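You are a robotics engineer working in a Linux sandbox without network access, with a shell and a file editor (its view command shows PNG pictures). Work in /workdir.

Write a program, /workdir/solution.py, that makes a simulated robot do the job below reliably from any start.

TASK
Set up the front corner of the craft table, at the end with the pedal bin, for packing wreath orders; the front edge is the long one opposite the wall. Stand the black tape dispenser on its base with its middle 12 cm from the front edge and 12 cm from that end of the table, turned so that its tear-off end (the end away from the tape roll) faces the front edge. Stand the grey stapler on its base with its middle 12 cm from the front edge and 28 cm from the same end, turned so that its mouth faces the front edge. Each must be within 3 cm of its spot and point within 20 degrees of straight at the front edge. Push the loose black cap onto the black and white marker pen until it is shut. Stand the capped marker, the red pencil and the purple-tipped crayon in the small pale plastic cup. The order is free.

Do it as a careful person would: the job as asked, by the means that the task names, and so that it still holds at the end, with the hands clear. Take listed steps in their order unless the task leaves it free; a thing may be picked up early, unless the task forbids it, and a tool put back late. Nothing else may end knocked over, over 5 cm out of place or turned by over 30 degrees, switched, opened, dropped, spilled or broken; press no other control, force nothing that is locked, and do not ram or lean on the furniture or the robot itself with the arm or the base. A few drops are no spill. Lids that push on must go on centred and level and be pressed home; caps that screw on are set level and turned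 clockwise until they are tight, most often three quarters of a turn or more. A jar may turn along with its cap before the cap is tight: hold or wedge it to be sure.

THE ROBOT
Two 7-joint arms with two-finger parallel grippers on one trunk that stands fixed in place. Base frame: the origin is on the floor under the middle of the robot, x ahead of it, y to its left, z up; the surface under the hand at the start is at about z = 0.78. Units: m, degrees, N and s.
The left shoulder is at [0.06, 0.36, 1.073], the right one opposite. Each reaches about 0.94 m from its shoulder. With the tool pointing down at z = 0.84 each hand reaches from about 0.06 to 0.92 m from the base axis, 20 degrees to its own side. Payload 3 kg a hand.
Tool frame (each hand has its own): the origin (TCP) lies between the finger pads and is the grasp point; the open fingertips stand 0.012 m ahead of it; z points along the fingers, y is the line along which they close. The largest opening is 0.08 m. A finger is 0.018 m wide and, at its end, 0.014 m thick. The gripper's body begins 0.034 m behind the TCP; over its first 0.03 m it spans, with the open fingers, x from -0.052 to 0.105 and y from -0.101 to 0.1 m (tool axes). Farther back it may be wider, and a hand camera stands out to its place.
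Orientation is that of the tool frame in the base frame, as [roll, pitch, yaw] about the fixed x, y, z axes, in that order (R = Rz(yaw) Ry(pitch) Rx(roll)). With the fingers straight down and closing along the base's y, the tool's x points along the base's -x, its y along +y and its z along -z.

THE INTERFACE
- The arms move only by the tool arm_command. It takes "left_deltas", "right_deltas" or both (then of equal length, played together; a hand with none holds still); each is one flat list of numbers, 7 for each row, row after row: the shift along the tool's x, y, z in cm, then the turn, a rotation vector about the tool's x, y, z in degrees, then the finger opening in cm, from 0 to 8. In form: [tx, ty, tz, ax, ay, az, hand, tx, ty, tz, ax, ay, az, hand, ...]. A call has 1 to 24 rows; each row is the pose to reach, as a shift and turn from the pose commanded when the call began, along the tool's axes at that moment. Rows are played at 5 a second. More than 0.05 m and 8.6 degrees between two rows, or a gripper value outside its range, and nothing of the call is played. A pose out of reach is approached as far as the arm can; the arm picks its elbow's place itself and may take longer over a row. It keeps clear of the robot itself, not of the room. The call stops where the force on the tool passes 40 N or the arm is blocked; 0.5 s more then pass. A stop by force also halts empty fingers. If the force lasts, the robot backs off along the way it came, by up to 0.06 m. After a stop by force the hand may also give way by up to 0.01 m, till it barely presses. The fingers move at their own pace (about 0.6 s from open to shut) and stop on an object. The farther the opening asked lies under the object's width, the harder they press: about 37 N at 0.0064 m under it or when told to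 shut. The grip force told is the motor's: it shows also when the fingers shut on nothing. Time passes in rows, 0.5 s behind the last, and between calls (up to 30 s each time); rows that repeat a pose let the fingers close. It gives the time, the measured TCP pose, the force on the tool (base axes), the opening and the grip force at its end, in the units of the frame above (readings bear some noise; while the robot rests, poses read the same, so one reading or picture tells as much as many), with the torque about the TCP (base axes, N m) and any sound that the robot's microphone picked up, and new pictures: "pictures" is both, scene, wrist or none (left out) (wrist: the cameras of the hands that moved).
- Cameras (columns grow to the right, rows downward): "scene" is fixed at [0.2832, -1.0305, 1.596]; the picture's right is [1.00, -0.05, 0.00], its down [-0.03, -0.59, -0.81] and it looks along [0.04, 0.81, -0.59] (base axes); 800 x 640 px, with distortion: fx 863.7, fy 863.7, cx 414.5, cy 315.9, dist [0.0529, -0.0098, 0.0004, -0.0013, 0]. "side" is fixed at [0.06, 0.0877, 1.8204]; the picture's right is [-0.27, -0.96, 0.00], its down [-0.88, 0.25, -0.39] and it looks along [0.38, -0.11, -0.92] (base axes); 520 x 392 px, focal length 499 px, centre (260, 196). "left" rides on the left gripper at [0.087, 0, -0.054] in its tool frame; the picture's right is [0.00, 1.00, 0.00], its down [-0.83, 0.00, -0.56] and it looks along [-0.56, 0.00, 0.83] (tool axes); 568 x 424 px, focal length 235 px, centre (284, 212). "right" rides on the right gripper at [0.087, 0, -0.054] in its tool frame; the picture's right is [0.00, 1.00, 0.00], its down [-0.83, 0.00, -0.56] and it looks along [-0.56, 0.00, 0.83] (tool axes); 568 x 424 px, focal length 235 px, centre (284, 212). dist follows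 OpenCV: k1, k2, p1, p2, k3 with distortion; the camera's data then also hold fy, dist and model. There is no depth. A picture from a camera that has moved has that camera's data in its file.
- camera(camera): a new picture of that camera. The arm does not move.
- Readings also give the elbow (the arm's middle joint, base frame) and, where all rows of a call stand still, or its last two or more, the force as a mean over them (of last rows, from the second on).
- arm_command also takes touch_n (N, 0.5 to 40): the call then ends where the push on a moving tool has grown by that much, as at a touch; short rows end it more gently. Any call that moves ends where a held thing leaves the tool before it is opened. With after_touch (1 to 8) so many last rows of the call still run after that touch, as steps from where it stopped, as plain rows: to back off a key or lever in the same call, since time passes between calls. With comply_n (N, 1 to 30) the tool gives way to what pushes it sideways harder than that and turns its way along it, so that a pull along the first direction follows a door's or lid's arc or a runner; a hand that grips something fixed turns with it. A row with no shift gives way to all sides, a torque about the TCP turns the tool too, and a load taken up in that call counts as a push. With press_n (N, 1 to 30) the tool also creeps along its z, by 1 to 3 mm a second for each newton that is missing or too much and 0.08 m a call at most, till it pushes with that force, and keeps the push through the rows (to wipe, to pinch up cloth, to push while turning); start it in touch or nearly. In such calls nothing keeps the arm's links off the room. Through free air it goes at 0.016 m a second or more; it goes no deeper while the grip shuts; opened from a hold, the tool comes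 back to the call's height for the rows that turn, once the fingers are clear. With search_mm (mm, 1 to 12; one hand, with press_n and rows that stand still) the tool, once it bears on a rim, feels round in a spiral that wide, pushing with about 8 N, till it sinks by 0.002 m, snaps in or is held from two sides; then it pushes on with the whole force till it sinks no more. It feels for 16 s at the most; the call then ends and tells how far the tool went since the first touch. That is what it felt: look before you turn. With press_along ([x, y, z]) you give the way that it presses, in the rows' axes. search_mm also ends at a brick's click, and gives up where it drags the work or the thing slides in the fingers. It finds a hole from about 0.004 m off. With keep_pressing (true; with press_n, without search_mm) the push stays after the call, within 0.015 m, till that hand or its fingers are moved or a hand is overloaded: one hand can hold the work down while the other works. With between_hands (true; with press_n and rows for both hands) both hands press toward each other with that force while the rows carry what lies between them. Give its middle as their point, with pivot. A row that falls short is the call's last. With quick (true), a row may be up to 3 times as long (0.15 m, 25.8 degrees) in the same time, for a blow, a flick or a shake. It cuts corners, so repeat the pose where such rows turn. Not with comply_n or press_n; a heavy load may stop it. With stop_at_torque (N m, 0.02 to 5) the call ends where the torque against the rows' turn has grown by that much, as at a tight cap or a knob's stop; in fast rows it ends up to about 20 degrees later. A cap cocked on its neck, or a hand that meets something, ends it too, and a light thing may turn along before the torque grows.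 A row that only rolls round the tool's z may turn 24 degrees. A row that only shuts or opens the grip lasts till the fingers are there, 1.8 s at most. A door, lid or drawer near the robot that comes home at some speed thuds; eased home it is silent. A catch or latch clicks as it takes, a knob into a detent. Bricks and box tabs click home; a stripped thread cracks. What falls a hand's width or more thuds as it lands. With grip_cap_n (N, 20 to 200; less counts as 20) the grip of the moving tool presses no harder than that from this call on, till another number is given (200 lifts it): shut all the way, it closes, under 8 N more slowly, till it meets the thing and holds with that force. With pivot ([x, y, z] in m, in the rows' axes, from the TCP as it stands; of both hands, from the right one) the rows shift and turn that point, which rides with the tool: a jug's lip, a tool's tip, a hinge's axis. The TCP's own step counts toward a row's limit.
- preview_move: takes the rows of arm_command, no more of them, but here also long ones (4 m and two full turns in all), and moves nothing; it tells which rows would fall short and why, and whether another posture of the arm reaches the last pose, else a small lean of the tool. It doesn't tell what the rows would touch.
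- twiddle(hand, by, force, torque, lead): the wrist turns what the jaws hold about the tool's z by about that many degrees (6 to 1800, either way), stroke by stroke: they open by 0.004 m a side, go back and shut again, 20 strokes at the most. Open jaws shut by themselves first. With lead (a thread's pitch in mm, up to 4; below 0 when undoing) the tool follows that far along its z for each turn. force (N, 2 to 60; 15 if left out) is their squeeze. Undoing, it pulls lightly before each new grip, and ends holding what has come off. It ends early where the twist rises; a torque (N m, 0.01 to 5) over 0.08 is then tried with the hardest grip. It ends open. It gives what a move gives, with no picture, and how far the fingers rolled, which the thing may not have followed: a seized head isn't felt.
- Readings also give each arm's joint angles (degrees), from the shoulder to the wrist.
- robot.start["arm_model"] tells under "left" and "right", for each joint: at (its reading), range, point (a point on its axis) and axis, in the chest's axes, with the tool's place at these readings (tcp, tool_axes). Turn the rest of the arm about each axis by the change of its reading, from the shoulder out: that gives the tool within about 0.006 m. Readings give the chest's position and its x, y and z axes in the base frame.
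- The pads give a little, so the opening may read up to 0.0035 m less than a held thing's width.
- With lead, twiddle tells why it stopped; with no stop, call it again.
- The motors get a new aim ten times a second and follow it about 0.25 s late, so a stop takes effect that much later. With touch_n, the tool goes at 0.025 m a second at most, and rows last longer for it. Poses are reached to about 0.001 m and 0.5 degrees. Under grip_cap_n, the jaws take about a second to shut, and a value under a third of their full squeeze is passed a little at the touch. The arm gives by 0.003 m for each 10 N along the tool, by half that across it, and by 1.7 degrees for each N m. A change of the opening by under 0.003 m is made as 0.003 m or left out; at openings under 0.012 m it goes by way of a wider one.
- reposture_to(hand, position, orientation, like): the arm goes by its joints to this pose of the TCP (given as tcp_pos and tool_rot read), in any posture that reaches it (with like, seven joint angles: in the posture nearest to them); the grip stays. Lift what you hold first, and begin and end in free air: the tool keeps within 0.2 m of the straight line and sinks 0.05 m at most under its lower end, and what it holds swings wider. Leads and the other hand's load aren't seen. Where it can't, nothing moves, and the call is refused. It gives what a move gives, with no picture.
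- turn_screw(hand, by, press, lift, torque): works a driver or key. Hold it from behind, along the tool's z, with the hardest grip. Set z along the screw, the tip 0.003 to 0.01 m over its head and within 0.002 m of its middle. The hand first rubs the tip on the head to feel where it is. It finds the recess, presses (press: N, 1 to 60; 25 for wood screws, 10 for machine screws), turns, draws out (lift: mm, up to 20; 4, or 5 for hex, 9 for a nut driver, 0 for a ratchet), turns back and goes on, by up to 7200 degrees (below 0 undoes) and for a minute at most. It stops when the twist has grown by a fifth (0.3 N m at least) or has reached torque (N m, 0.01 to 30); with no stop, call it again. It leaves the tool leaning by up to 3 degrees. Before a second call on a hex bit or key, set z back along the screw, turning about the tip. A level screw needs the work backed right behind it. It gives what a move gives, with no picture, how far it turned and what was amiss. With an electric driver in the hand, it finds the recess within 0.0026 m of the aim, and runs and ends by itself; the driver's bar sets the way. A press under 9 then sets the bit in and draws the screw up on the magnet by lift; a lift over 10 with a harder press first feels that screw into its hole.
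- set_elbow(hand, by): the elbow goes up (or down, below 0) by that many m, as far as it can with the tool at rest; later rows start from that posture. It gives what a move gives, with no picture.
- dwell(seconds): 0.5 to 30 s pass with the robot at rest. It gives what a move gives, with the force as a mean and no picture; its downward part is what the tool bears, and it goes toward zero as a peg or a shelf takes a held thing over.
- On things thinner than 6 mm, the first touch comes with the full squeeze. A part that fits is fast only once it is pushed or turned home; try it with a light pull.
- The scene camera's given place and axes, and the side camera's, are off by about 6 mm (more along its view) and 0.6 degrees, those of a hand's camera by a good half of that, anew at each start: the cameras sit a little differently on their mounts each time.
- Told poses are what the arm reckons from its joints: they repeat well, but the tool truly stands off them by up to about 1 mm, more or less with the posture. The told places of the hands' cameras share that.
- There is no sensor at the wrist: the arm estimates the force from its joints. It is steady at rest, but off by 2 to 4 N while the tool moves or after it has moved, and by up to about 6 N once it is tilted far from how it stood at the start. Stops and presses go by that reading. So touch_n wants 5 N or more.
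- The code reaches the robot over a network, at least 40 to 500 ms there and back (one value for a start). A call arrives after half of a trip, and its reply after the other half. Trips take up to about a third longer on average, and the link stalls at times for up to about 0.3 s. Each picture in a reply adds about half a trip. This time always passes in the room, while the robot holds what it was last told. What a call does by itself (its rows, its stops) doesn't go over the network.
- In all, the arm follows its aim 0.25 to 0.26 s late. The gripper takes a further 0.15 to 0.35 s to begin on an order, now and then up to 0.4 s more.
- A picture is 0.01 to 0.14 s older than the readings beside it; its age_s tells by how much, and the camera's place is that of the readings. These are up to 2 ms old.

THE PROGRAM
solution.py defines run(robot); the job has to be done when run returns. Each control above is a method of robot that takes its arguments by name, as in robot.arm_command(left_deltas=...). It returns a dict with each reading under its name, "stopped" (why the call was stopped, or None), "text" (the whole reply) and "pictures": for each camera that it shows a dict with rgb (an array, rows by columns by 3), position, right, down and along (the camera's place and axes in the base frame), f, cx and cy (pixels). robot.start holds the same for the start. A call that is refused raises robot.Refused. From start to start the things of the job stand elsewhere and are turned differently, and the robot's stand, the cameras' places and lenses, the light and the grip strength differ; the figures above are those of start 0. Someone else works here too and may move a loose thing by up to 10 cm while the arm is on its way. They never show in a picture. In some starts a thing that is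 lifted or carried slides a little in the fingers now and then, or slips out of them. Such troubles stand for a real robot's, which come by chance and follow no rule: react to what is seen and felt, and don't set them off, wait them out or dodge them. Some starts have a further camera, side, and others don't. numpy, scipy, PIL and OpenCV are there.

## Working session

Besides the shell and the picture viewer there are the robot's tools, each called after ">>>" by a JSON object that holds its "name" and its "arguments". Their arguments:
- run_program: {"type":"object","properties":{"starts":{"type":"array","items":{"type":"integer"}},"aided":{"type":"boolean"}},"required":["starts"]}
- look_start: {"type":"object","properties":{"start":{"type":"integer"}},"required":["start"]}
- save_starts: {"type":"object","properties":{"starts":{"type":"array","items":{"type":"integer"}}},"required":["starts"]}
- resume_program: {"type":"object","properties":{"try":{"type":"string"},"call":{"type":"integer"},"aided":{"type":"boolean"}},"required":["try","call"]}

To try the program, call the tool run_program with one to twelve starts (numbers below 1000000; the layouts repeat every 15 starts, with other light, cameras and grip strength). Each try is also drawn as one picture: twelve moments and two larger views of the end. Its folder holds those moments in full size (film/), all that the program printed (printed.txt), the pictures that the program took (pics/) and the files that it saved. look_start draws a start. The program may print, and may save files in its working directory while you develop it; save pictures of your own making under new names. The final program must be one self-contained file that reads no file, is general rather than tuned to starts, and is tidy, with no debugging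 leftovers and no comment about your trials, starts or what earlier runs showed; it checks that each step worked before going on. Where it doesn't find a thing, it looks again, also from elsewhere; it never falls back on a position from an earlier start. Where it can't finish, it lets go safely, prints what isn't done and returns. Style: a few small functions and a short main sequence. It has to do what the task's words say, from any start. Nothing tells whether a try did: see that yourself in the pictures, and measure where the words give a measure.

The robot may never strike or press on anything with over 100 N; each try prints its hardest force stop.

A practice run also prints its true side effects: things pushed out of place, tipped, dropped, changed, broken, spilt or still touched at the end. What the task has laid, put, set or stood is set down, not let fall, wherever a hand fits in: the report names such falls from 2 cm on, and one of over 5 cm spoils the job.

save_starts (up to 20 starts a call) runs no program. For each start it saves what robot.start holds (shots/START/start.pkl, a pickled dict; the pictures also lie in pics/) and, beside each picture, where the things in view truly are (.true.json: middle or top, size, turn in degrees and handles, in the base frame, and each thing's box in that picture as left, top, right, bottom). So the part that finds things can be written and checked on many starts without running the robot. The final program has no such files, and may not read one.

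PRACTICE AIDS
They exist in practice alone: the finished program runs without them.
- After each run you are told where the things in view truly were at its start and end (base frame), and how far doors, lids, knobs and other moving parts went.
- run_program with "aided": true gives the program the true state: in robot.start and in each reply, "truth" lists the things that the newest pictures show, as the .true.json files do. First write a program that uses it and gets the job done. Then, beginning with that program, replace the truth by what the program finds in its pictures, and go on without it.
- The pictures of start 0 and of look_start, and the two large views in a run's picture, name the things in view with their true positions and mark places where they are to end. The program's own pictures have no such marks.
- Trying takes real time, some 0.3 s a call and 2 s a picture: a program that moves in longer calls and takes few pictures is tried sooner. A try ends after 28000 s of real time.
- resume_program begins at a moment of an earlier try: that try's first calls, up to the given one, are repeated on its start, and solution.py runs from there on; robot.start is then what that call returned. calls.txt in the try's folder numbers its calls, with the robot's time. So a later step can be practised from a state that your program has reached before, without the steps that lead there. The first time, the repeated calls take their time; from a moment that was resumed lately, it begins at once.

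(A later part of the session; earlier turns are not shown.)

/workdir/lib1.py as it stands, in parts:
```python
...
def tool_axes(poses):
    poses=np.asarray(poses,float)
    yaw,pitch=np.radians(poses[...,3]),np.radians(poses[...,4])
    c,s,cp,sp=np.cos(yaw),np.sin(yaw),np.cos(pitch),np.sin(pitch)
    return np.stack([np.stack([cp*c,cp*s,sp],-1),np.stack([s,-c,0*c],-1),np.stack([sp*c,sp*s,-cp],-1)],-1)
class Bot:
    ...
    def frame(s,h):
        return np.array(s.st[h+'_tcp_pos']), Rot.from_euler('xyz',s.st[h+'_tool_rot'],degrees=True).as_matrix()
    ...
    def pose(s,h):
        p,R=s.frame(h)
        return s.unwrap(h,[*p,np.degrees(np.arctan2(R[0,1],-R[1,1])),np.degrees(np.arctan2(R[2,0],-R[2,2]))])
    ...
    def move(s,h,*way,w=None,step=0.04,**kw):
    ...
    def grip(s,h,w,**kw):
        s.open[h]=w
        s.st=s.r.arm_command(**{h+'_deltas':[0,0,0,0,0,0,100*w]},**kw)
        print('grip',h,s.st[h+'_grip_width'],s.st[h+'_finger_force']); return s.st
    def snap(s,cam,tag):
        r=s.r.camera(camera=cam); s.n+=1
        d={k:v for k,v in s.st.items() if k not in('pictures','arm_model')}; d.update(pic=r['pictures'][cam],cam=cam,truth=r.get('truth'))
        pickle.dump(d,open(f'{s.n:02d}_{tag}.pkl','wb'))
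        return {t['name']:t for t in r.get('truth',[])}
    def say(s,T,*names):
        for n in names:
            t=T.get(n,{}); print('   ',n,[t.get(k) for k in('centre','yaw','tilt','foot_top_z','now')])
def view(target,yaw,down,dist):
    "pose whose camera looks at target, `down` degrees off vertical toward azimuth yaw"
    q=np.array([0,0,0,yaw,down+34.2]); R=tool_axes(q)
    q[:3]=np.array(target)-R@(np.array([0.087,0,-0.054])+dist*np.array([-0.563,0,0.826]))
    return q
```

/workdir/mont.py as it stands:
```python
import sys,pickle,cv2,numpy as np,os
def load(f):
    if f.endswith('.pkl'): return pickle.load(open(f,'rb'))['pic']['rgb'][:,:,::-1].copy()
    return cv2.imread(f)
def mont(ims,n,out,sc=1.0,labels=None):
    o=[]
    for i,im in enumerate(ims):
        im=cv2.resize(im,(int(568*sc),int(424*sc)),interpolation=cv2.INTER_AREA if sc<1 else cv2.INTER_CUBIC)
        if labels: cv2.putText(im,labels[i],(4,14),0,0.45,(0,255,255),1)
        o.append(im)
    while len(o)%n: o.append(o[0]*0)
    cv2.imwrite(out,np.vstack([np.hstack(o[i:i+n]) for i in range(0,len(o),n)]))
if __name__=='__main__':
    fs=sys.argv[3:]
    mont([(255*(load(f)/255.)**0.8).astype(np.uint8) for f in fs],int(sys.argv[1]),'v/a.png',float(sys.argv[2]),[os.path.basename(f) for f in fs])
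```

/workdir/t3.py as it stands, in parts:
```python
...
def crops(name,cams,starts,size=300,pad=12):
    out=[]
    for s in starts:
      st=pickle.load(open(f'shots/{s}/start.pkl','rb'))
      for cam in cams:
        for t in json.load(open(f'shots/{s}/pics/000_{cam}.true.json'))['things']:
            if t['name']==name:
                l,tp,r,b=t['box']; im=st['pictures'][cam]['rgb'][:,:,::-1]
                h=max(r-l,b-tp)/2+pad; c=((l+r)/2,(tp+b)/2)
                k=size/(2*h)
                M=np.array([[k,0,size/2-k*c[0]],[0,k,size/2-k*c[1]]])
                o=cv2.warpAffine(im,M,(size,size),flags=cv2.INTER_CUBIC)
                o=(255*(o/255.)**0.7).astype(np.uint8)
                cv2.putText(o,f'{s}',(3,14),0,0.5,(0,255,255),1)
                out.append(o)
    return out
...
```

```bash
cd /workdir
python3 mont.py 4 0.7 runs/004_start0/*.pkl; tail -32 runs/004_start0/calls.txt | tr '\n' ';'
```

```text
46 103.6 s arm_command;47 105.2 s arm_command;48 105.5 s camera;49 109.1 s arm_command;50 109.4 s camera;51 114.6 s arm_command;52 116.2 s arm_command;53 116.7 s camera;54 122.6 s arm_command;55 128.2 s arm_command;56 130.2 s arm_command;57 130.6 s camera;58 136.5 s arm_command;59 137.8 s arm_command;60 138.1 s camera;61 141.6 s arm_command;62 143.0 s arm_command;63 143.3 s camera;64 145.1 s arm_command;65 145.4 s camera;66 146.8 s arm_command;67 147.9 s arm_command;68 151.5 s arm_command;69 153.1 s arm_command;70 153.4 s camera;71 153.9 s camera;72 154.3 s camera;73 157.9 s arm_command;74 158.2 s camera;75 162.5 s arm_command;76 162.8 s camera;77 163.3 s camera;
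```

View /workdir/v/a.png

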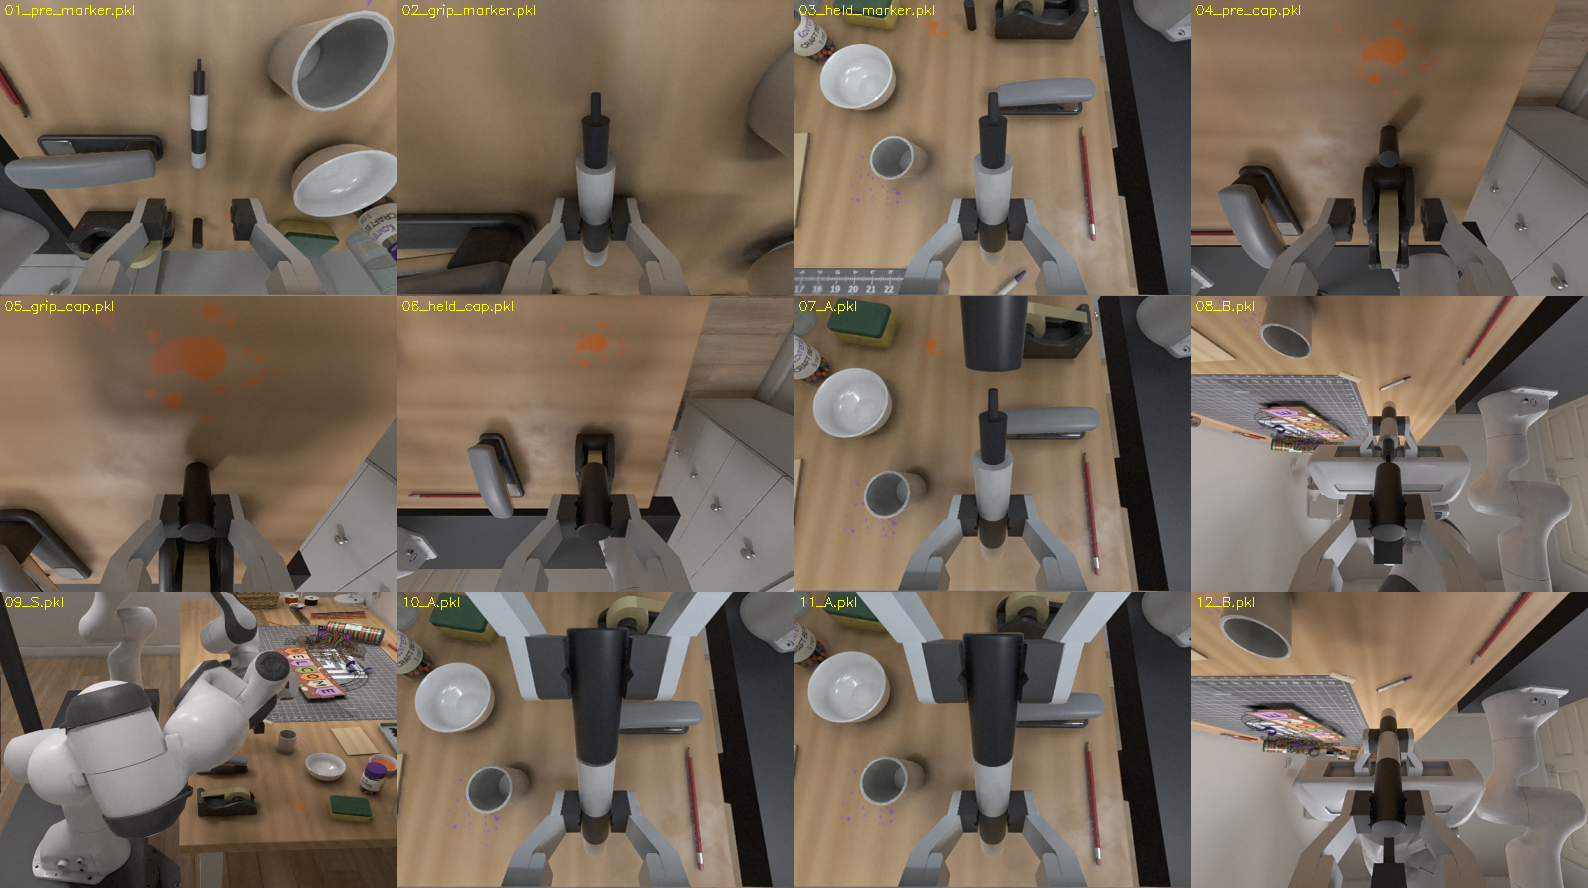

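```bash
cd /workdir; cat lib1.py > solution.py; cat >> solution.py <<'E'
def run(robot):
    b=Bot(robot); Z=0.78
    B0=b.pose('right'); A0=b.pose('left'); p,R=b.frame('left'); ax=R[:,0]
    for dy,dz in [(0,0.002),(0,-0.003),(0.003,0),(0,0.0045),(0,-0.006)]:
        B=B0+[*(R@[0,dy,dz]),0,0]
        b.move('right',B); b.move('right',B)
        T=b.snap('left','A'); b.say(T,'marker pen','marker pen cap')
        dep=lambda:np.round(R.T@((b.pose('right')-B0)[:3]-(b.pose('left')-A0)[:3])+[0.005,0,0],4)
        b.move('right',B-[*(0.04*ax),0,0],touch_n=5,step=0.004); print('offset',dy,dz,'touch',dep(),b.st.get('heard'))
        for k in range(2):
            t=b.st['clock']
            b.st=robot.arm_command(right_deltas=[0,0,0,0,0,0,0]*10,press_n=26,search_mm=6); print('  search',dep(),b.st.get('heard'),b.st['stopped'],round(b.st['clock']-t,1),b.st.get('right_mean force'))
            if b.st.get('heard'): break
        T=b.snap('left','A'); b.say(T,'marker pen','marker pen cap')
        b.move('right',b.pose('right')+[*(0.05*ax),0,0],step=0.005); print(b.st.get('heard'))
        b.move('left',A0)
E
```

```text
(no output)
```

>>> {"name": "resume_program", "arguments": {"try": "runs/004_start0", "call": 69, "aided": true}}

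```text
start 0: the program ran to its end; ended at 309 s after 43 calls; force stops 0; side effects: marker is still touched; marker/cap is still touched; picture: runs/005_start0/film.png
truly, at the start (base frame, m): marker pen middle [0.491, -0.06, 0.789], turned 0.0 degrees; glue stick cup middle [0.578, 0.0, 0.81], turned 92.0 degrees; pencil middle [0.3, 0.03, 0.784], turned -90.0 degrees; crayon middle [0.438, 0.185, 0.784], turned -142.0 degrees; tape dispenser middle [0.43, 0.05, 0.816], turned -120.0 degrees; craft table right corner top [0.38, -0.16, 0.78], turned -90.0 degrees; stapler middle [0.342, 0.365, 0.796], turned -90.0 degrees; marker pen cap middle [0.49, -0.26, 0.802], turned -90.0 degrees; stapler arm middle [0.342, 0.364, 0.821], turned to -0.0 degrees (shut 0.0, open 9.0); bead jar lid middle [0.765, -0.205, 0.859], turned -90.0 degrees; sponge middle [0.68, -0.29, 0.796]; small bowl middle [0.66, -0.13, 0.801], turned -90.0 degrees; bead jar middle [0.765, -0.205, 0.821], turned -90.0 degrees
truly, at the end (base frame, m): marker pen middle [0.45, -0.009, 0.951], turned -173.0 degrees; glue stick cup middle [0.578, 0.0, 0.81], turned 92.0 degrees; pencil middle [0.3, 0.03, 0.784], turned -90.0 degrees; crayon middle [0.438, 0.185, 0.784], turned -142.0 degrees; tape dispenser middle [0.372, -0.26, 0.816], turned 0.0 degrees; craft table right corner top [0.38, -0.16, 0.78], turned -90.0 degrees; stapler middle [0.372, -0.099, 0.796], turned 0.0 degrees; marker pen cap middle [0.451, -0.071, 1.017], turned 178.0 degrees; stapler arm middle [0.373, -0.099, 0.821], turned to -0.0 degrees (shut 0.0, open 9.0); small bowl middle [0.66, -0.13, 0.801], turned -90.0 degrees; bead jar lid middle [0.765, -0.205, 0.859], turned -90.0 degrees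; sponge middle [0.68, -0.29, 0.796]; plywood plaque middle [0.8, 0.03, 0.783], turned -86.0 degrees; bead jar middle [0.765, -0.205, 0.821], turned -90.0 degrees; paint dish middle [0.835, -0.11, 0.793], turned -90.0 degrees
truly, parts that move: stapler arm turns from 0 (shut) to 9 (open) degrees: -0 at the start, -0 to -0 on the way, -0 at the end
.0, 39, [0.992, 1.038], None]
STOP right stopped in row 7 (right hand): the force on the tool changed by as much as was asked; the commanded pose now lies on the row's line, as far along as t
off right [ 0.0006 -0.0159  0.0151  0.2248  0.1005] [ 4.47000e-01 -5.70000e-02  9.98000e-01  2.69717e+02 -4.51010e+01]
offset 0.003 0 touch [-0.013   0.0023  0.0012] None
  search [-0.0336  0.0001  0.0001] snap stopped in row 10 (right hand): it sank and bears again, or is held from two sides; the commanded pose is now the measured one 9.7 [0.87, -7.57, 9.62]
    marker pen [[0.45, -0.002, 0.945], -174.0, 46, [0.896, 0.994], None]
    marker pen cap [[0.45, -0.04, 0.982], 179.0, 44, [0.96, 1.005], None]
pop
    marker pen [[0.449, -0.01, 0.952], -175.0, 46, [0.903, 1.001], None]
    marker pen cap [[0.45, -0.078, 1.013], 179.0, 41, [0.99, 1.036], None]
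STOP right stopped in row 4 (right hand): the force on the tool changed by as much as was asked; the commanded pose now lies on the row's line, as far along as t
off right [ 0.0002 -0.022   0.0229 -0.0875  0.0007] [ 4.50000e-01 -6.00000e-02  9.94000e-01  2.69717e+02 -4.51010e+01]
offset 0 0.0045 touch [-0.004  -0.0006  0.0044] None
  search [-0.0347  0.0003 -0.0003] None None 21.4 [1.87, -5.8, 6.8]
  search [-0.035  -0.0006  0.0011] snap stopped in row 10 (right hand): it sank and bears again, or is held from two sides; the commanded pose is now the measured one 18.8 [-0.31, -5.52, 5.93]
    marker pen [[0.451, -0.002, 0.946], -173.0, 45, [0.896, 0.996], None]
    marker pen cap [[0.451, -0.04, 0.983], -180.0, 47, [0.961, 1.005], None]
pop
    marker pen [[0.45, -0.008, 0.951], -173.0, 44, [0.901, 1.001], None]
    marker pen cap [[0.45, -0.069, 1.021], 179.0, 45, [0.999, 1.044], None]
STOP right stopped in row 8 (right hand): the force on the tool changed by as much as was asked; the commanded pose now lies on the row's line, as far along as t
off right [ 0.0006 -0.0127  0.0127 -0.0457 -0.0993] [ 4.50000e-01 -5.20000e-02  1.00200e+00  2.69717e+02 -4.51010e+01]
offset 0 -0.006 touch [-0.0149 -0.0007 -0.0056] None
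  search [-0.0162 -0.0022 -0.0071] None None 17.4 [0.06, -4.96, 6.43]
  search [-0.0341 -0.0001 -0.0049] None stopped in row 10 (right hand): it sank and bears again, or is held from two sides; the commanded pose is now the measured one 14.5 [0.87, -5.96, 7.24]
    marker pen [[0.45, 0.0, 0.942], -173.0, 46, [0.893, 0.992], None]
    marker pen cap [[0.451, -0.036, 0.982], 178.0, 36, [0.959, 1.006], None]
None
```

```bash
cd /workdir; grep -v -E "^(STOP|off )" runs/005_start0/printed.txt | head -16 | cut -c1-210; sed -n 1,1p runs/005_start0/calls.txt
```

```text
    marker pen [[0.45, -0.01, 0.952], -175.0, 45, [0.903, 1.002], None]
    marker pen cap [[0.45, -0.076, 1.015], 180.0, 45, [0.992, 1.037], None]
offset 0 0.002 touch [-0.0122 -0.0001  0.0029] None
  search [-0.0322 -0.0007  0.0018] snap stopped in row 10 (right hand): it sank and bears again, or is held from two sides; the commanded pose is now the measured one 5.3 [1.04, -6.84, 7.33]
    marker pen [[0.451, -0.001, 0.944], -175.0, 47, [0.896, 0.992], None]
    marker pen cap [[0.451, -0.04, 0.98], -180.0, 47, [0.958, 1.002], None]
pop
    marker pen [[0.449, -0.01, 0.952], -175.0, 46, [0.903, 1.001], None]
    marker pen cap [[0.45, -0.072, 1.018], -180.0, 46, [0.996, 1.04], None]
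offset 0 -0.003 touch [-0.0125 -0.0003 -0.0031] None
  search [-0.0319 -0.001  -0.0012] None stopped in row 10 (right hand): it sank and bears again, or is held from two sides; the commanded pose is now the measured one 5.7 [0.01, -7.59, 8.89]
  search [-0.0328 -0.0016 -0.0012] None None 17.4 [0.53, -5.41, 6.36]
    marker pen [[0.451, 0.0, 0.942], -174.0, 48, [0.895, 0.99], None]
    marker pen cap [[0.452, -0.038, 0.98], 180.0, 39, [0.956, 1.003], None]
None
    marker pen [[0.45, -0.01, 0.952], -175.0, 47, [0.904, 1.0], None]
1 1.9 s arm_command
```

```bash
cd /workdir
cat lib1.py > solution.py; cat >> solution.py <<'E'
def run(robot):
    b=Bot(robot); Z=0.78; cup=np.array([0.578,0,Z])
    def put(h,foot,axis,yaw,pitch,spot):
        # foot, axis (pointing up the rod) in tool frame
        R=tool_axes([0,0,0,yaw,pitch]); up=R@axis
        f=cup+[*spot,0.033]-up*(0.026/up[2])
        q=np.array([*(f-R@foot),yaw,pitch]); return q
    p,R=b.frame('right'); b.move('right',b.pose('right')+[*(-0.008*R[:,2]),0,0])
    b.grip('left',0.04); p,R=b.frame('left'); q=b.pose('left'); b.move('left',q+[*(-0.05*R[:,2]),0,0],[0.45,0.25,1.05,0,0])
    q=put('right',np.array([0,0,0.131]),np.array([0,0,-1]),270,-15,(0,0))
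    b.move('right',q+[0,0,0.08,0,0]); b.say(b.snap('right','over_cup'),'marker pen','marker pen cap','glue stick cup')
    b.move('right',q+[0,0,0.075,0,0]); b.move('right',q-[0,0,0.01,0,0],touch_n=5,step=0.01); print(b.pose('right')-q)
    b.grip('right',0.035); b.move('right',q+[0,0,0.06,0,0]); b.say(b.snap('right','in_cup'),'marker pen','marker pen cap','glue stick cup')
    b.move('right',[0.45,-0.4,1.1,200,0])
    for name,c,az,half,pp,pl,spot in(('crayon',[0.438,0.185],-142,0.046,-10,70,(0.0155,0.003)),('pencil',[0.3,0.03],-90,0.086,0,82,(-0.0155,0.003))):
        u=np.array([np.cos(np.radians(az)),np.sin(np.radians(az)),0]); s=half-(0.012 if name=='crayon' else 0.03)
        g=np.array([*c,Z+0.004])-u*s; R=tool_axes([0,0,0,az+180,pp])
        h=0.0125*np.cos(np.radians(pp))+0.009*abs(np.sin(np.radians(pp)))+0.0005
        G=np.array([*g[:2],Z+h,az+180,pp])
        b.move('left',G+[0,0,0.15,0,0],w=0.03); b.move('left',G+[0,0,0.06,0,0]); b.snap('left','pre_'+name)
        b.move('left',G,touch_n=6); print(b.pose('left')-G); b.grip('left',0)
        p,R=b.frame('left'); foot=R.T@(g+u*(s+half)-p); axis=R.T@-u
        b.move('left',G+[0,0,0.02,0,0]); b.move('left',G+[0,0,0.2,0,0]); b.say(b.snap('left','held_'+name),name)
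        q=put('left',foot,axis,-90,pl,spot)
        b.move('left',[0.5,0.15,1.05,-20,30],q+[0,0.03,0.12,0,0],q+[0,0,0.075,0,0]); b.say(b.snap('left','over_'+name),name); print(b.st['left_joint angles'])
        b.move('left',q+[0,0,0.07,0,0]); b.move('left',q,touch_n=5,step=0.01); print(b.pose('left')-q); b.say(b.snap('left','down_'+name),name,'glue stick cup'); b.snap('scene','s')
        b.grip('left',0.02); p,R=b.frame('left'); b.move('left',q+[*(-0.04*R[:,2]),0,0],q+[0,0.1,0.12,0,0]); b.say(b.snap('left','in_'+name),name,'marker pen','glue stick cup')
        b.move('left',[0.45,0.2,1.05,0,0])
    b.move('left',view(cup+[0,0,0.06],100,0,0.25)); b.snap('left','top')
E
```

```text
(no output)
```

>>> {"name": "resume_program", "arguments": {"try": "runs/004_start0", "call": 77, "aided": true}}

```text
start 0: the program ran to its end; ended at 288 s after 56 calls; force stops 0; side effects: none; picture: runs/006_start0/film.png
truly, at the start (base frame, m): marker pen middle [0.491, -0.06, 0.789], turned 0.0 degrees; glue stick cup middle [0.578, 0.0, 0.81], turned 92.0 degrees; pencil middle [0.3, 0.03, 0.784], turned -90.0 degrees; crayon middle [0.438, 0.185, 0.784], turned -142.0 degrees; tape dispenser middle [0.43, 0.05, 0.816], turned -120.0 degrees; craft table right corner top [0.38, -0.16, 0.78], turned -90.0 degrees; stapler middle [0.342, 0.365, 0.796], turned -90.0 degrees; marker pen cap middle [0.49, -0.26, 0.802], turned -90.0 degrees; stapler arm middle [0.342, 0.364, 0.821], turned to -0.0 degrees (shut 0.0, open 9.0); bead jar lid middle [0.765, -0.205, 0.859], turned -90.0 degrees; sponge middle [0.68, -0.29, 0.796]; small bowl middle [0.66, -0.13, 0.801], turned -90.0 degrees; bead jar middle [0.765, -0.205, 0.821], turned -90.0 degrees
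truly, at the end (base frame, m): marker pen middle [0.467, -0.039, 0.789], turned -164.0 degrees; glue stick cup middle [0.578, 0.0, 0.81], turned 92.0 degrees; pencil middle [0.564, -0.027, 0.858], turned 81.0 degrees; crayon middle [0.589, -0.007, 0.824], turned 90.0 degrees; tape dispenser middle [0.372, -0.26, 0.816], turned 0.0 degrees; craft table right corner top [0.38, -0.16, 0.78], turned -90.0 degrees; stapler middle [0.372, -0.099, 0.796], turned 0.0 degrees; marker pen cap middle [0.578, -0.006, 0.808], turned -177.0 degrees; small bowl middle [0.66, -0.13, 0.801], turned -90.0 degrees; bead jar lid middle [0.765, -0.205, 0.859], turned -90.0 degrees; stapler arm middle [0.373, -0.099, 0.821], turned to -0.0 degrees (shut 0.0, open 9.0); bead jar middle [0.765, -0.205, 0.821], turned -90.0 degrees; plywood plaque middle [0.8, 0.03, 0.783], turned -86.0 degrees; paint dish middle [0.835, -0.11, 0.793], turned -90.0 degrees; sponge middle [0.68, -0.29, 0.796]; brush water jar middle [0.82, -0.31, 0.822], turned -90.0 degrees
truly, parts that move: stapler arm turns from 0 (shut) to 9 (open) degrees: -0 at the start, -0 to -0 on the way, -0 at the end
grip left 0.0398 0.0
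    marker pen [[0.467, -0.039, 0.789], -164.0, 90, [0.779, 0.799], None]
    marker pen cap [[0.578, -0.023, 0.98], 180.0, 15, [0.956, 1.004], None]
    glue stick cup [[0.578, 0.0, 0.81], 92.0, 0, [0.78, 0.84], None]
[ 0.0002     -0.00046138 -0.00983628  0.02605048 -0.10002195]
grip right 0.0348 0.1
    marker pen [[0.467, -0.039, 0.789], -164.0, 90, [0.779, 0.799], None]
    marker pen cap [[0.578, -0.004, 0.808], -176.0, 31, [0.784, 0.832], None]
    glue stick cup [[0.578, 0.0, 0.81], 92.0, 0, [0.78, 0.84], None]
[-3.92365623e-04 -3.32490161e-04  2.70694883e-05  3.82979033e-01
  1.99985363e-01]
grip left 0.0066 37.1
    crayon [[0.439, 0.186, 0.984], -142.0, 2, [0.98, 0.988], None]
    crayon [[0.593, 0.0, 0.907], 90.0, 80, [0.861, 0.953], None]
[53.0, 29.5, -35.5, 117.2, 102.9, 74.8, 42.9]
[-4.28275406e-05  6.68121430e-04 -7.64257892e-05  3.60358205e+02
  1.01368567e-01]
    crayon [[0.593, 0.001, 0.832], 89.0, 80, [0.785, 0.878], None]
    glue stick cup [[0.578, 0.0, 0.81], 92.0, 0, [0.78, 0.84], None]
grip left 0.0198 0.1
    crayon [[0.585, -0.009, 0.823], 80.0, 58, [0.782, 0.864], None]
    marker pen [[0.467, -0.039, 0.789], -164.0, 90, [0.779, 0.799], None]
    glue stick cup [[0.578, 0.0, 0.81], 92.0, 0, [0.78, 0.84], None]
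[ 6.00000000e-04 -6.00000000e-04  2.00000000e-04 -1.99650935e-01
 -2.00000305e-01]
grip left 0.0066 36.9
    pencil [[0.3, 0.031, 0.984], -90.0, 1, [0.98, 0.988], None]
    pencil [[0.563, -0.006, 0.946], 89.0, 82, [0.86, 1.031], None]
[55.7, 21.9, -37.6, 124.3, 108.8, 81.6, 40.2]
[-3.83341116e-04  6.02549646e-04  2.00141841e-04  3.59920932e+02
 -2.95014240e-01]
    pencil [[0.562, -0.004, 0.872], 92.0, 82, [0.786, 0.957], None]
    glue stick cup [[0.578, 0.0, 0.81], 92.0, 0, [0.78, 0.84], None]
grip left 0.0196 0.0
    pencil [[0.564, -0.027, 0.858], 81.0, 58, [0.783, 0.933], None]
    marker pen [[0.467, -0.039, 0.789], -164.0, 90, [0.779, 0.799], None]
    glue stick cup [[0.578, 0.0, 0.81], 92.0, 0, [0.78, 0.84], None]
```

```bash
cd /workdir
python3 mont.py 4 0.7 runs/006_start0/*.pkl; python3 -c "
import pickle
d=pickle.load(open('runs/004_start0/11_A.pkl','rb')); print(d['left_tcp_pos'],d['right_tcp_pos'],d['left_force'])"
```

```text
[0.4504, 0.0103, 0.9416] [0.4513, -0.0485, 0.9916] [0.3, 0.8, -1.9]
```

View /workdir/v/a.png

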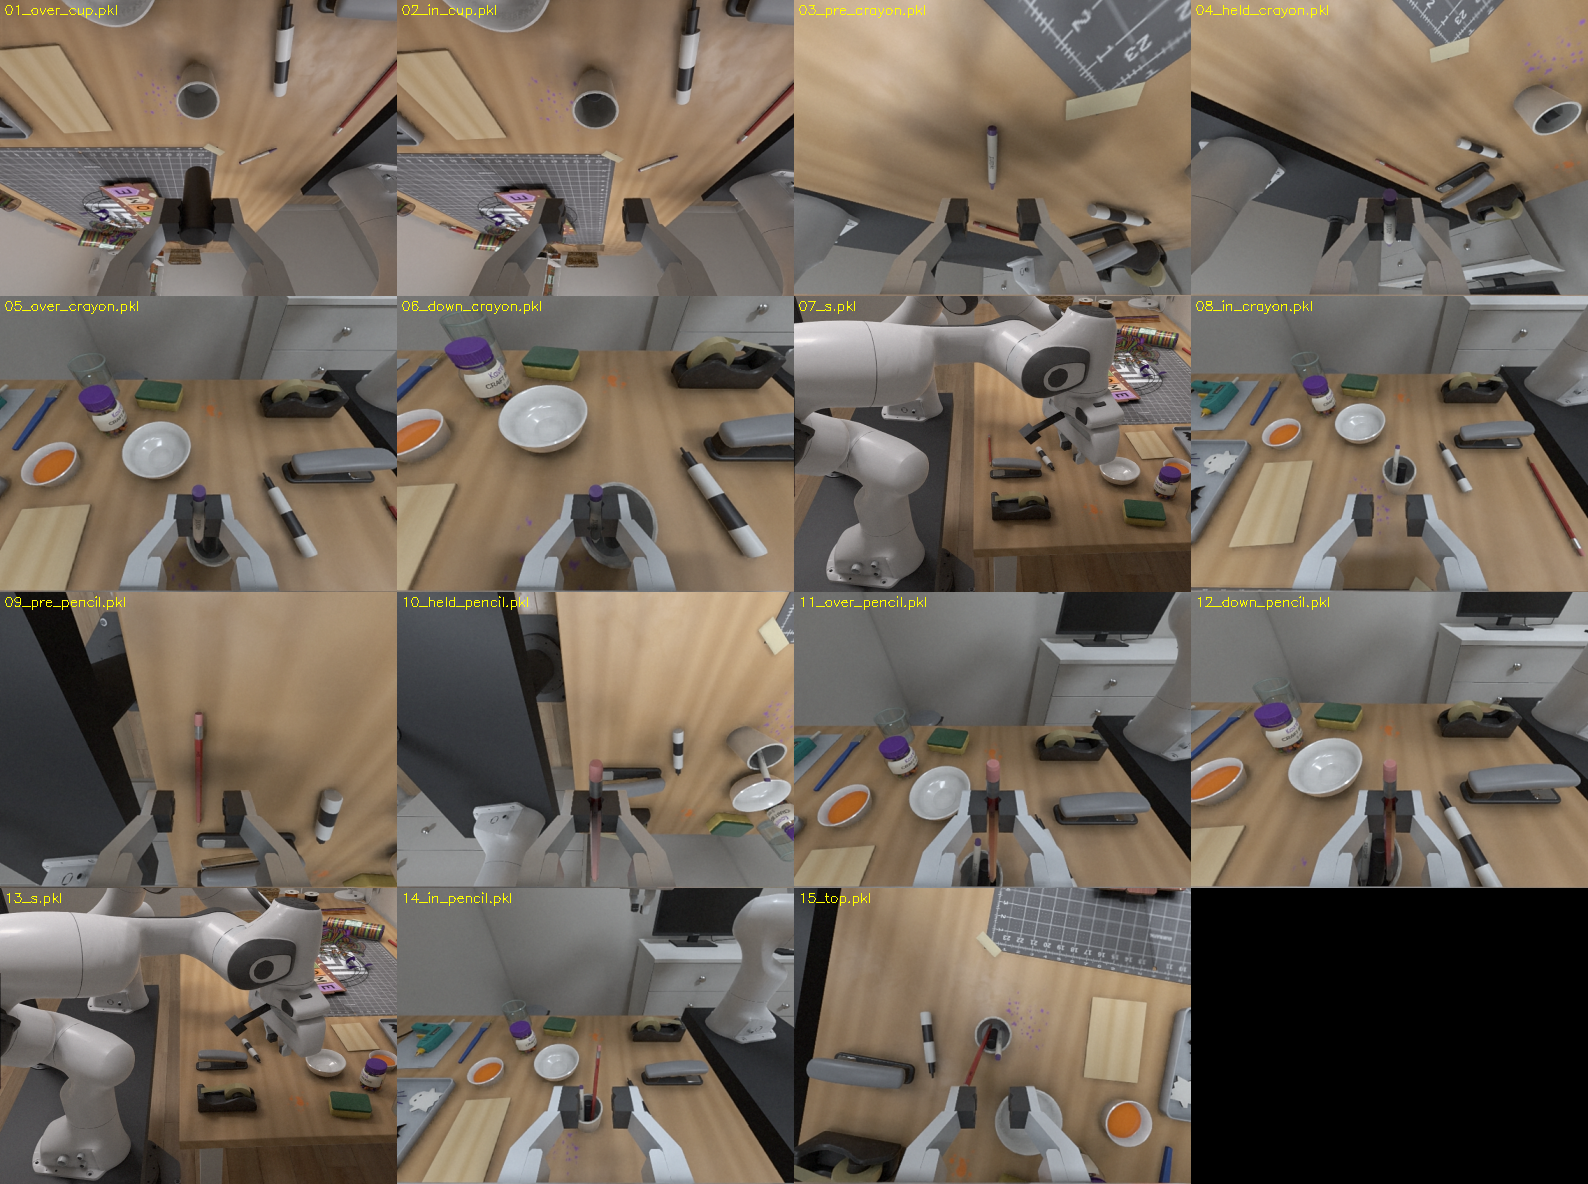

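```bash
cd /workdir; python3 - <<'E'
s=open('solution.py').read()
s=s.replace("""    p,R=b.frame('right'); b.move('right',b.pose('right')+[*(-0.008*R[:,2]),0,0])\n""","")
open('solution.py','w').write(s)
import pickle,cv2,numpy as np
o=[]
for s,c in((0,'left'),(1,'left'),(4,'right'),(8,'left')):
    im=pickle.load(open(f'shots/{s}/start.pkl','rb'))['pictures'][c]['rgb'][255:424,84:484,::-1]
    o.append(im)
for f in('runs/003_start0/02_top_stapler.pkl','runs/004_start0/02_grip_marker.pkl'):
    o.append(pickle.load(open(f,'rb'))['pic']['rgb'][255:424,84:484,::-1])
o=[cv2.resize((255*(i/255.)**0.6).astype(np.uint8),None,fx=2,fy=2,interpolation=cv2.INTER_CUBIC) for i in o]
cv2.imwrite('v/b.png',np.vstack([np.hstack(o[i:i+2]) for i in(0,2,4)]))
E
```

```text
(no output)
```

View /workdir/v/b.png

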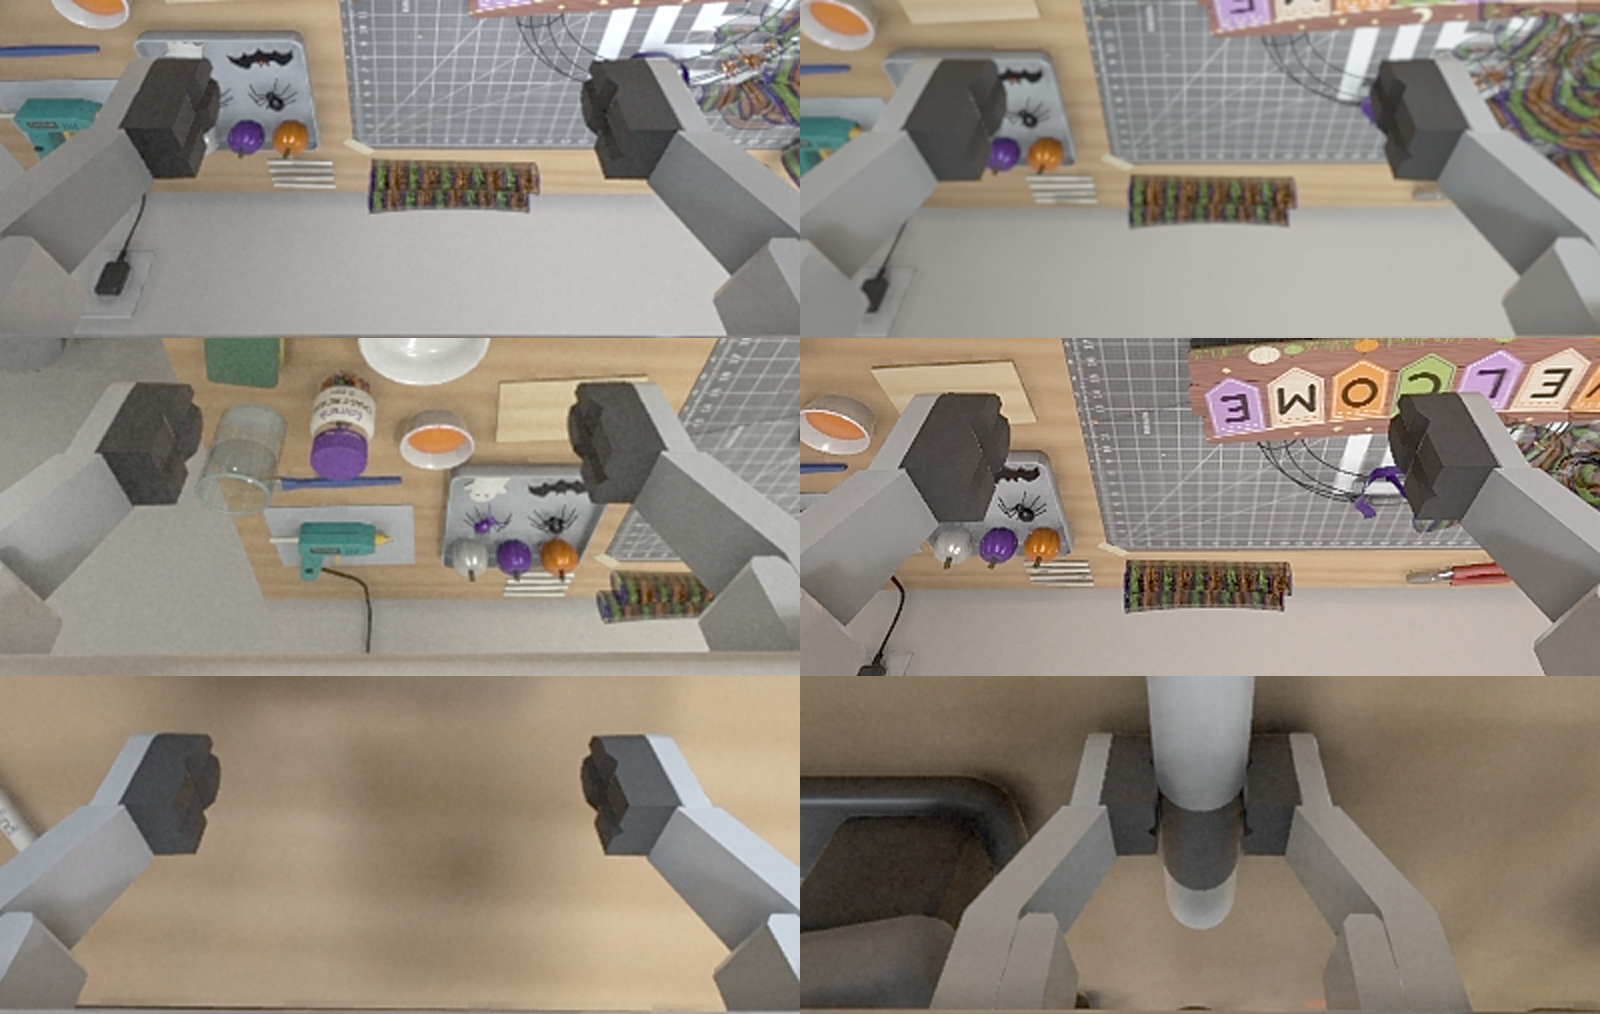

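>>> {"name": "resume_program", "arguments": {"try": "runs/004_start0", "call": 77, "aided": true}}

```text
start 0: the program ran to its end; ended at 286 s after 55 calls; force stops 0; side effects: none; picture: runs/007_start0/film.png
truly, at the start (base frame, m): marker pen middle [0.491, -0.06, 0.789], turned 0.0 degrees; glue stick cup middle [0.578, 0.0, 0.81], turned 92.0 degrees; pencil middle [0.3, 0.03, 0.784], turned -90.0 degrees; crayon middle [0.438, 0.185, 0.784], turned -142.0 degrees; tape dispenser middle [0.43, 0.05, 0.816], turned -120.0 degrees; craft table right corner top [0.38, -0.16, 0.78], turned -90.0 degrees; stapler middle [0.342, 0.365, 0.796], turned -90.0 degrees; marker pen cap middle [0.49, -0.26, 0.802], turned -90.0 degrees; stapler arm middle [0.342, 0.364, 0.821], turned to -0.0 degrees (shut 0.0, open 9.0); bead jar lid middle [0.765, -0.205, 0.859], turned -90.0 degrees; sponge middle [0.68, -0.29, 0.796]; small bowl middle [0.66, -0.13, 0.801], turned -90.0 degrees; bead jar middle [0.765, -0.205, 0.821], turned -90.0 degrees
truly, at the end (base frame, m): marker pen middle [0.579, -0.015, 0.84], turned 177.0 degrees; glue stick cup middle [0.578, 0.0, 0.81], turned 92.0 degrees; pencil middle [0.566, -0.028, 0.859], turned 90.0 degrees; crayon middle [0.592, -0.007, 0.825], turned 90.0 degrees; tape dispenser middle [0.372, -0.26, 0.816], turned 0.0 degrees; craft table right corner top [0.38, -0.16, 0.78], turned -90.0 degrees; stapler middle [0.372, -0.099, 0.796], turned 0.0 degrees; marker pen cap middle [0.578, -0.04, 0.887], turned 171.0 degrees; small bowl middle [0.66, -0.13, 0.801], turned -90.0 degrees; bead jar lid middle [0.765, -0.205, 0.859], turned -90.0 degrees; stapler arm middle [0.373, -0.099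, 0.821], turned to -0.0 degrees (shut 0.0, open 9.0); bead jar middle [0.765, -0.205, 0.821], turned -90.0 degrees; plywood plaque middle [0.8, 0.03, 0.783], turned -86.0 degrees; paint dish middle [0.835, -0.11, 0.793], turned -90.0 degrees; sponge middle [0.68, -0.29, 0.796]; brush water jar middle [0.82, -0.31, 0.822], turned -90.0 degrees
truly, parts that move: stapler arm turns from 0 (shut) to 9 (open) degrees: -0 at the start, -0 to -0 on the way, -0 at the end
grip left 0.0398 0.1
    marker pen [[0.578, -0.009, 0.929], -174.0, 15, [0.868, 0.989], None]
    marker pen cap [[0.578, -0.023, 0.98], 180.0, 15, [0.956, 1.004], None]
    glue stick cup [[0.578, 0.0, 0.81], 92.0, 0, [0.78, 0.84], None]
STOP right stopped in row 9 (right hand): the force on the tool changed by as much as was asked; the commanded pose now lies on the row's line, as far along as t
off right [-0.0005 -0.0011  0.0057 -0.2    -0.1   ] [ 5.78e-01 -2.70e-02  9.04e-01  2.70e+02 -1.50e+01]
[-0.0005     -0.00106138 -0.00433628 -0.2        -0.1       ]
grip right 0.0348 0.0
    marker pen [[0.579, -0.015, 0.84], 177.0, 29, [0.783, 0.897], None]
    marker pen cap [[0.578, -0.041, 0.887], 171.0, 29, [0.862, 0.911], None]
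    glue stick cup [[0.578, 0.0, 0.81], 92.0, 0, [0.78, 0.84], None]
[-2.92365623e-04  6.75098389e-05 -5.72930512e-04 -8.26351651e-02
 -1.49234623e-05]
grip left 0.0066 36.4
    crayon [[0.438, 0.184, 0.985], -142.0, 2, [0.98, 0.989], None]
    crayon [[0.594, 0.0, 0.906], 88.0, 80, [0.86, 0.952], None]
[50.7, 28.7, -32.8, 117.2, 102.2, 73.1, 42.3]
[ 2.27727716e-04  1.33389722e-04  4.39351049e-04  3.59730752e+02
 -1.99293012e-01]
    crayon [[0.594, 0.001, 0.832], 91.0, 80, [0.786, 0.878], None]
    glue stick cup [[0.578, 0.0, 0.81], 92.0, 0, [0.78, 0.84], None]
grip left 0.0198 0.0
    crayon [[0.591, -0.007, 0.825], 90.0, 63, [0.783, 0.868], None]
    marker pen [[0.578, -0.015, 0.84], 177.0, 29, [0.783, 0.897], None]
    glue stick cup [[0.578, 0.0, 0.81], 92.0, 0, [0.78, 0.84], None]
[ 0.0006     -0.0016      0.          0.20034907 -0.2000003 ]
grip left 0.0066 37.2
    pencil [[0.3, 0.031, 0.984], -90.0, 2, [0.979, 0.988], None]
    pencil [[0.561, -0.005, 0.946], 89.0, 82, [0.861, 1.032], None]
[54.6, 21.5, -36.6, 124.5, 108.2, 81.4, 40.1]
[ 2.15055027e-04  7.78440706e-04  6.71807699e-05  3.60014308e+02
 -1.97585489e-01]
    pencil [[0.562, -0.004, 0.871], 91.0, 82, [0.786, 0.957], None]
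    glue stick cup [[0.578, 0.0, 0.81], 92.0, 0, [0.78, 0.84], None]
grip left 0.0196 0.0
    pencil [[0.566, -0.028, 0.859], 90.0, 61, [0.782, 0.935], None]
    marker pen [[0.579, -0.015, 0.84], 177.0, 29, [0.783, 0.898], None]
    glue stick cup [[0.578, 0.0, 0.81], 92.0, 0, [0.78, 0.84], None]
```

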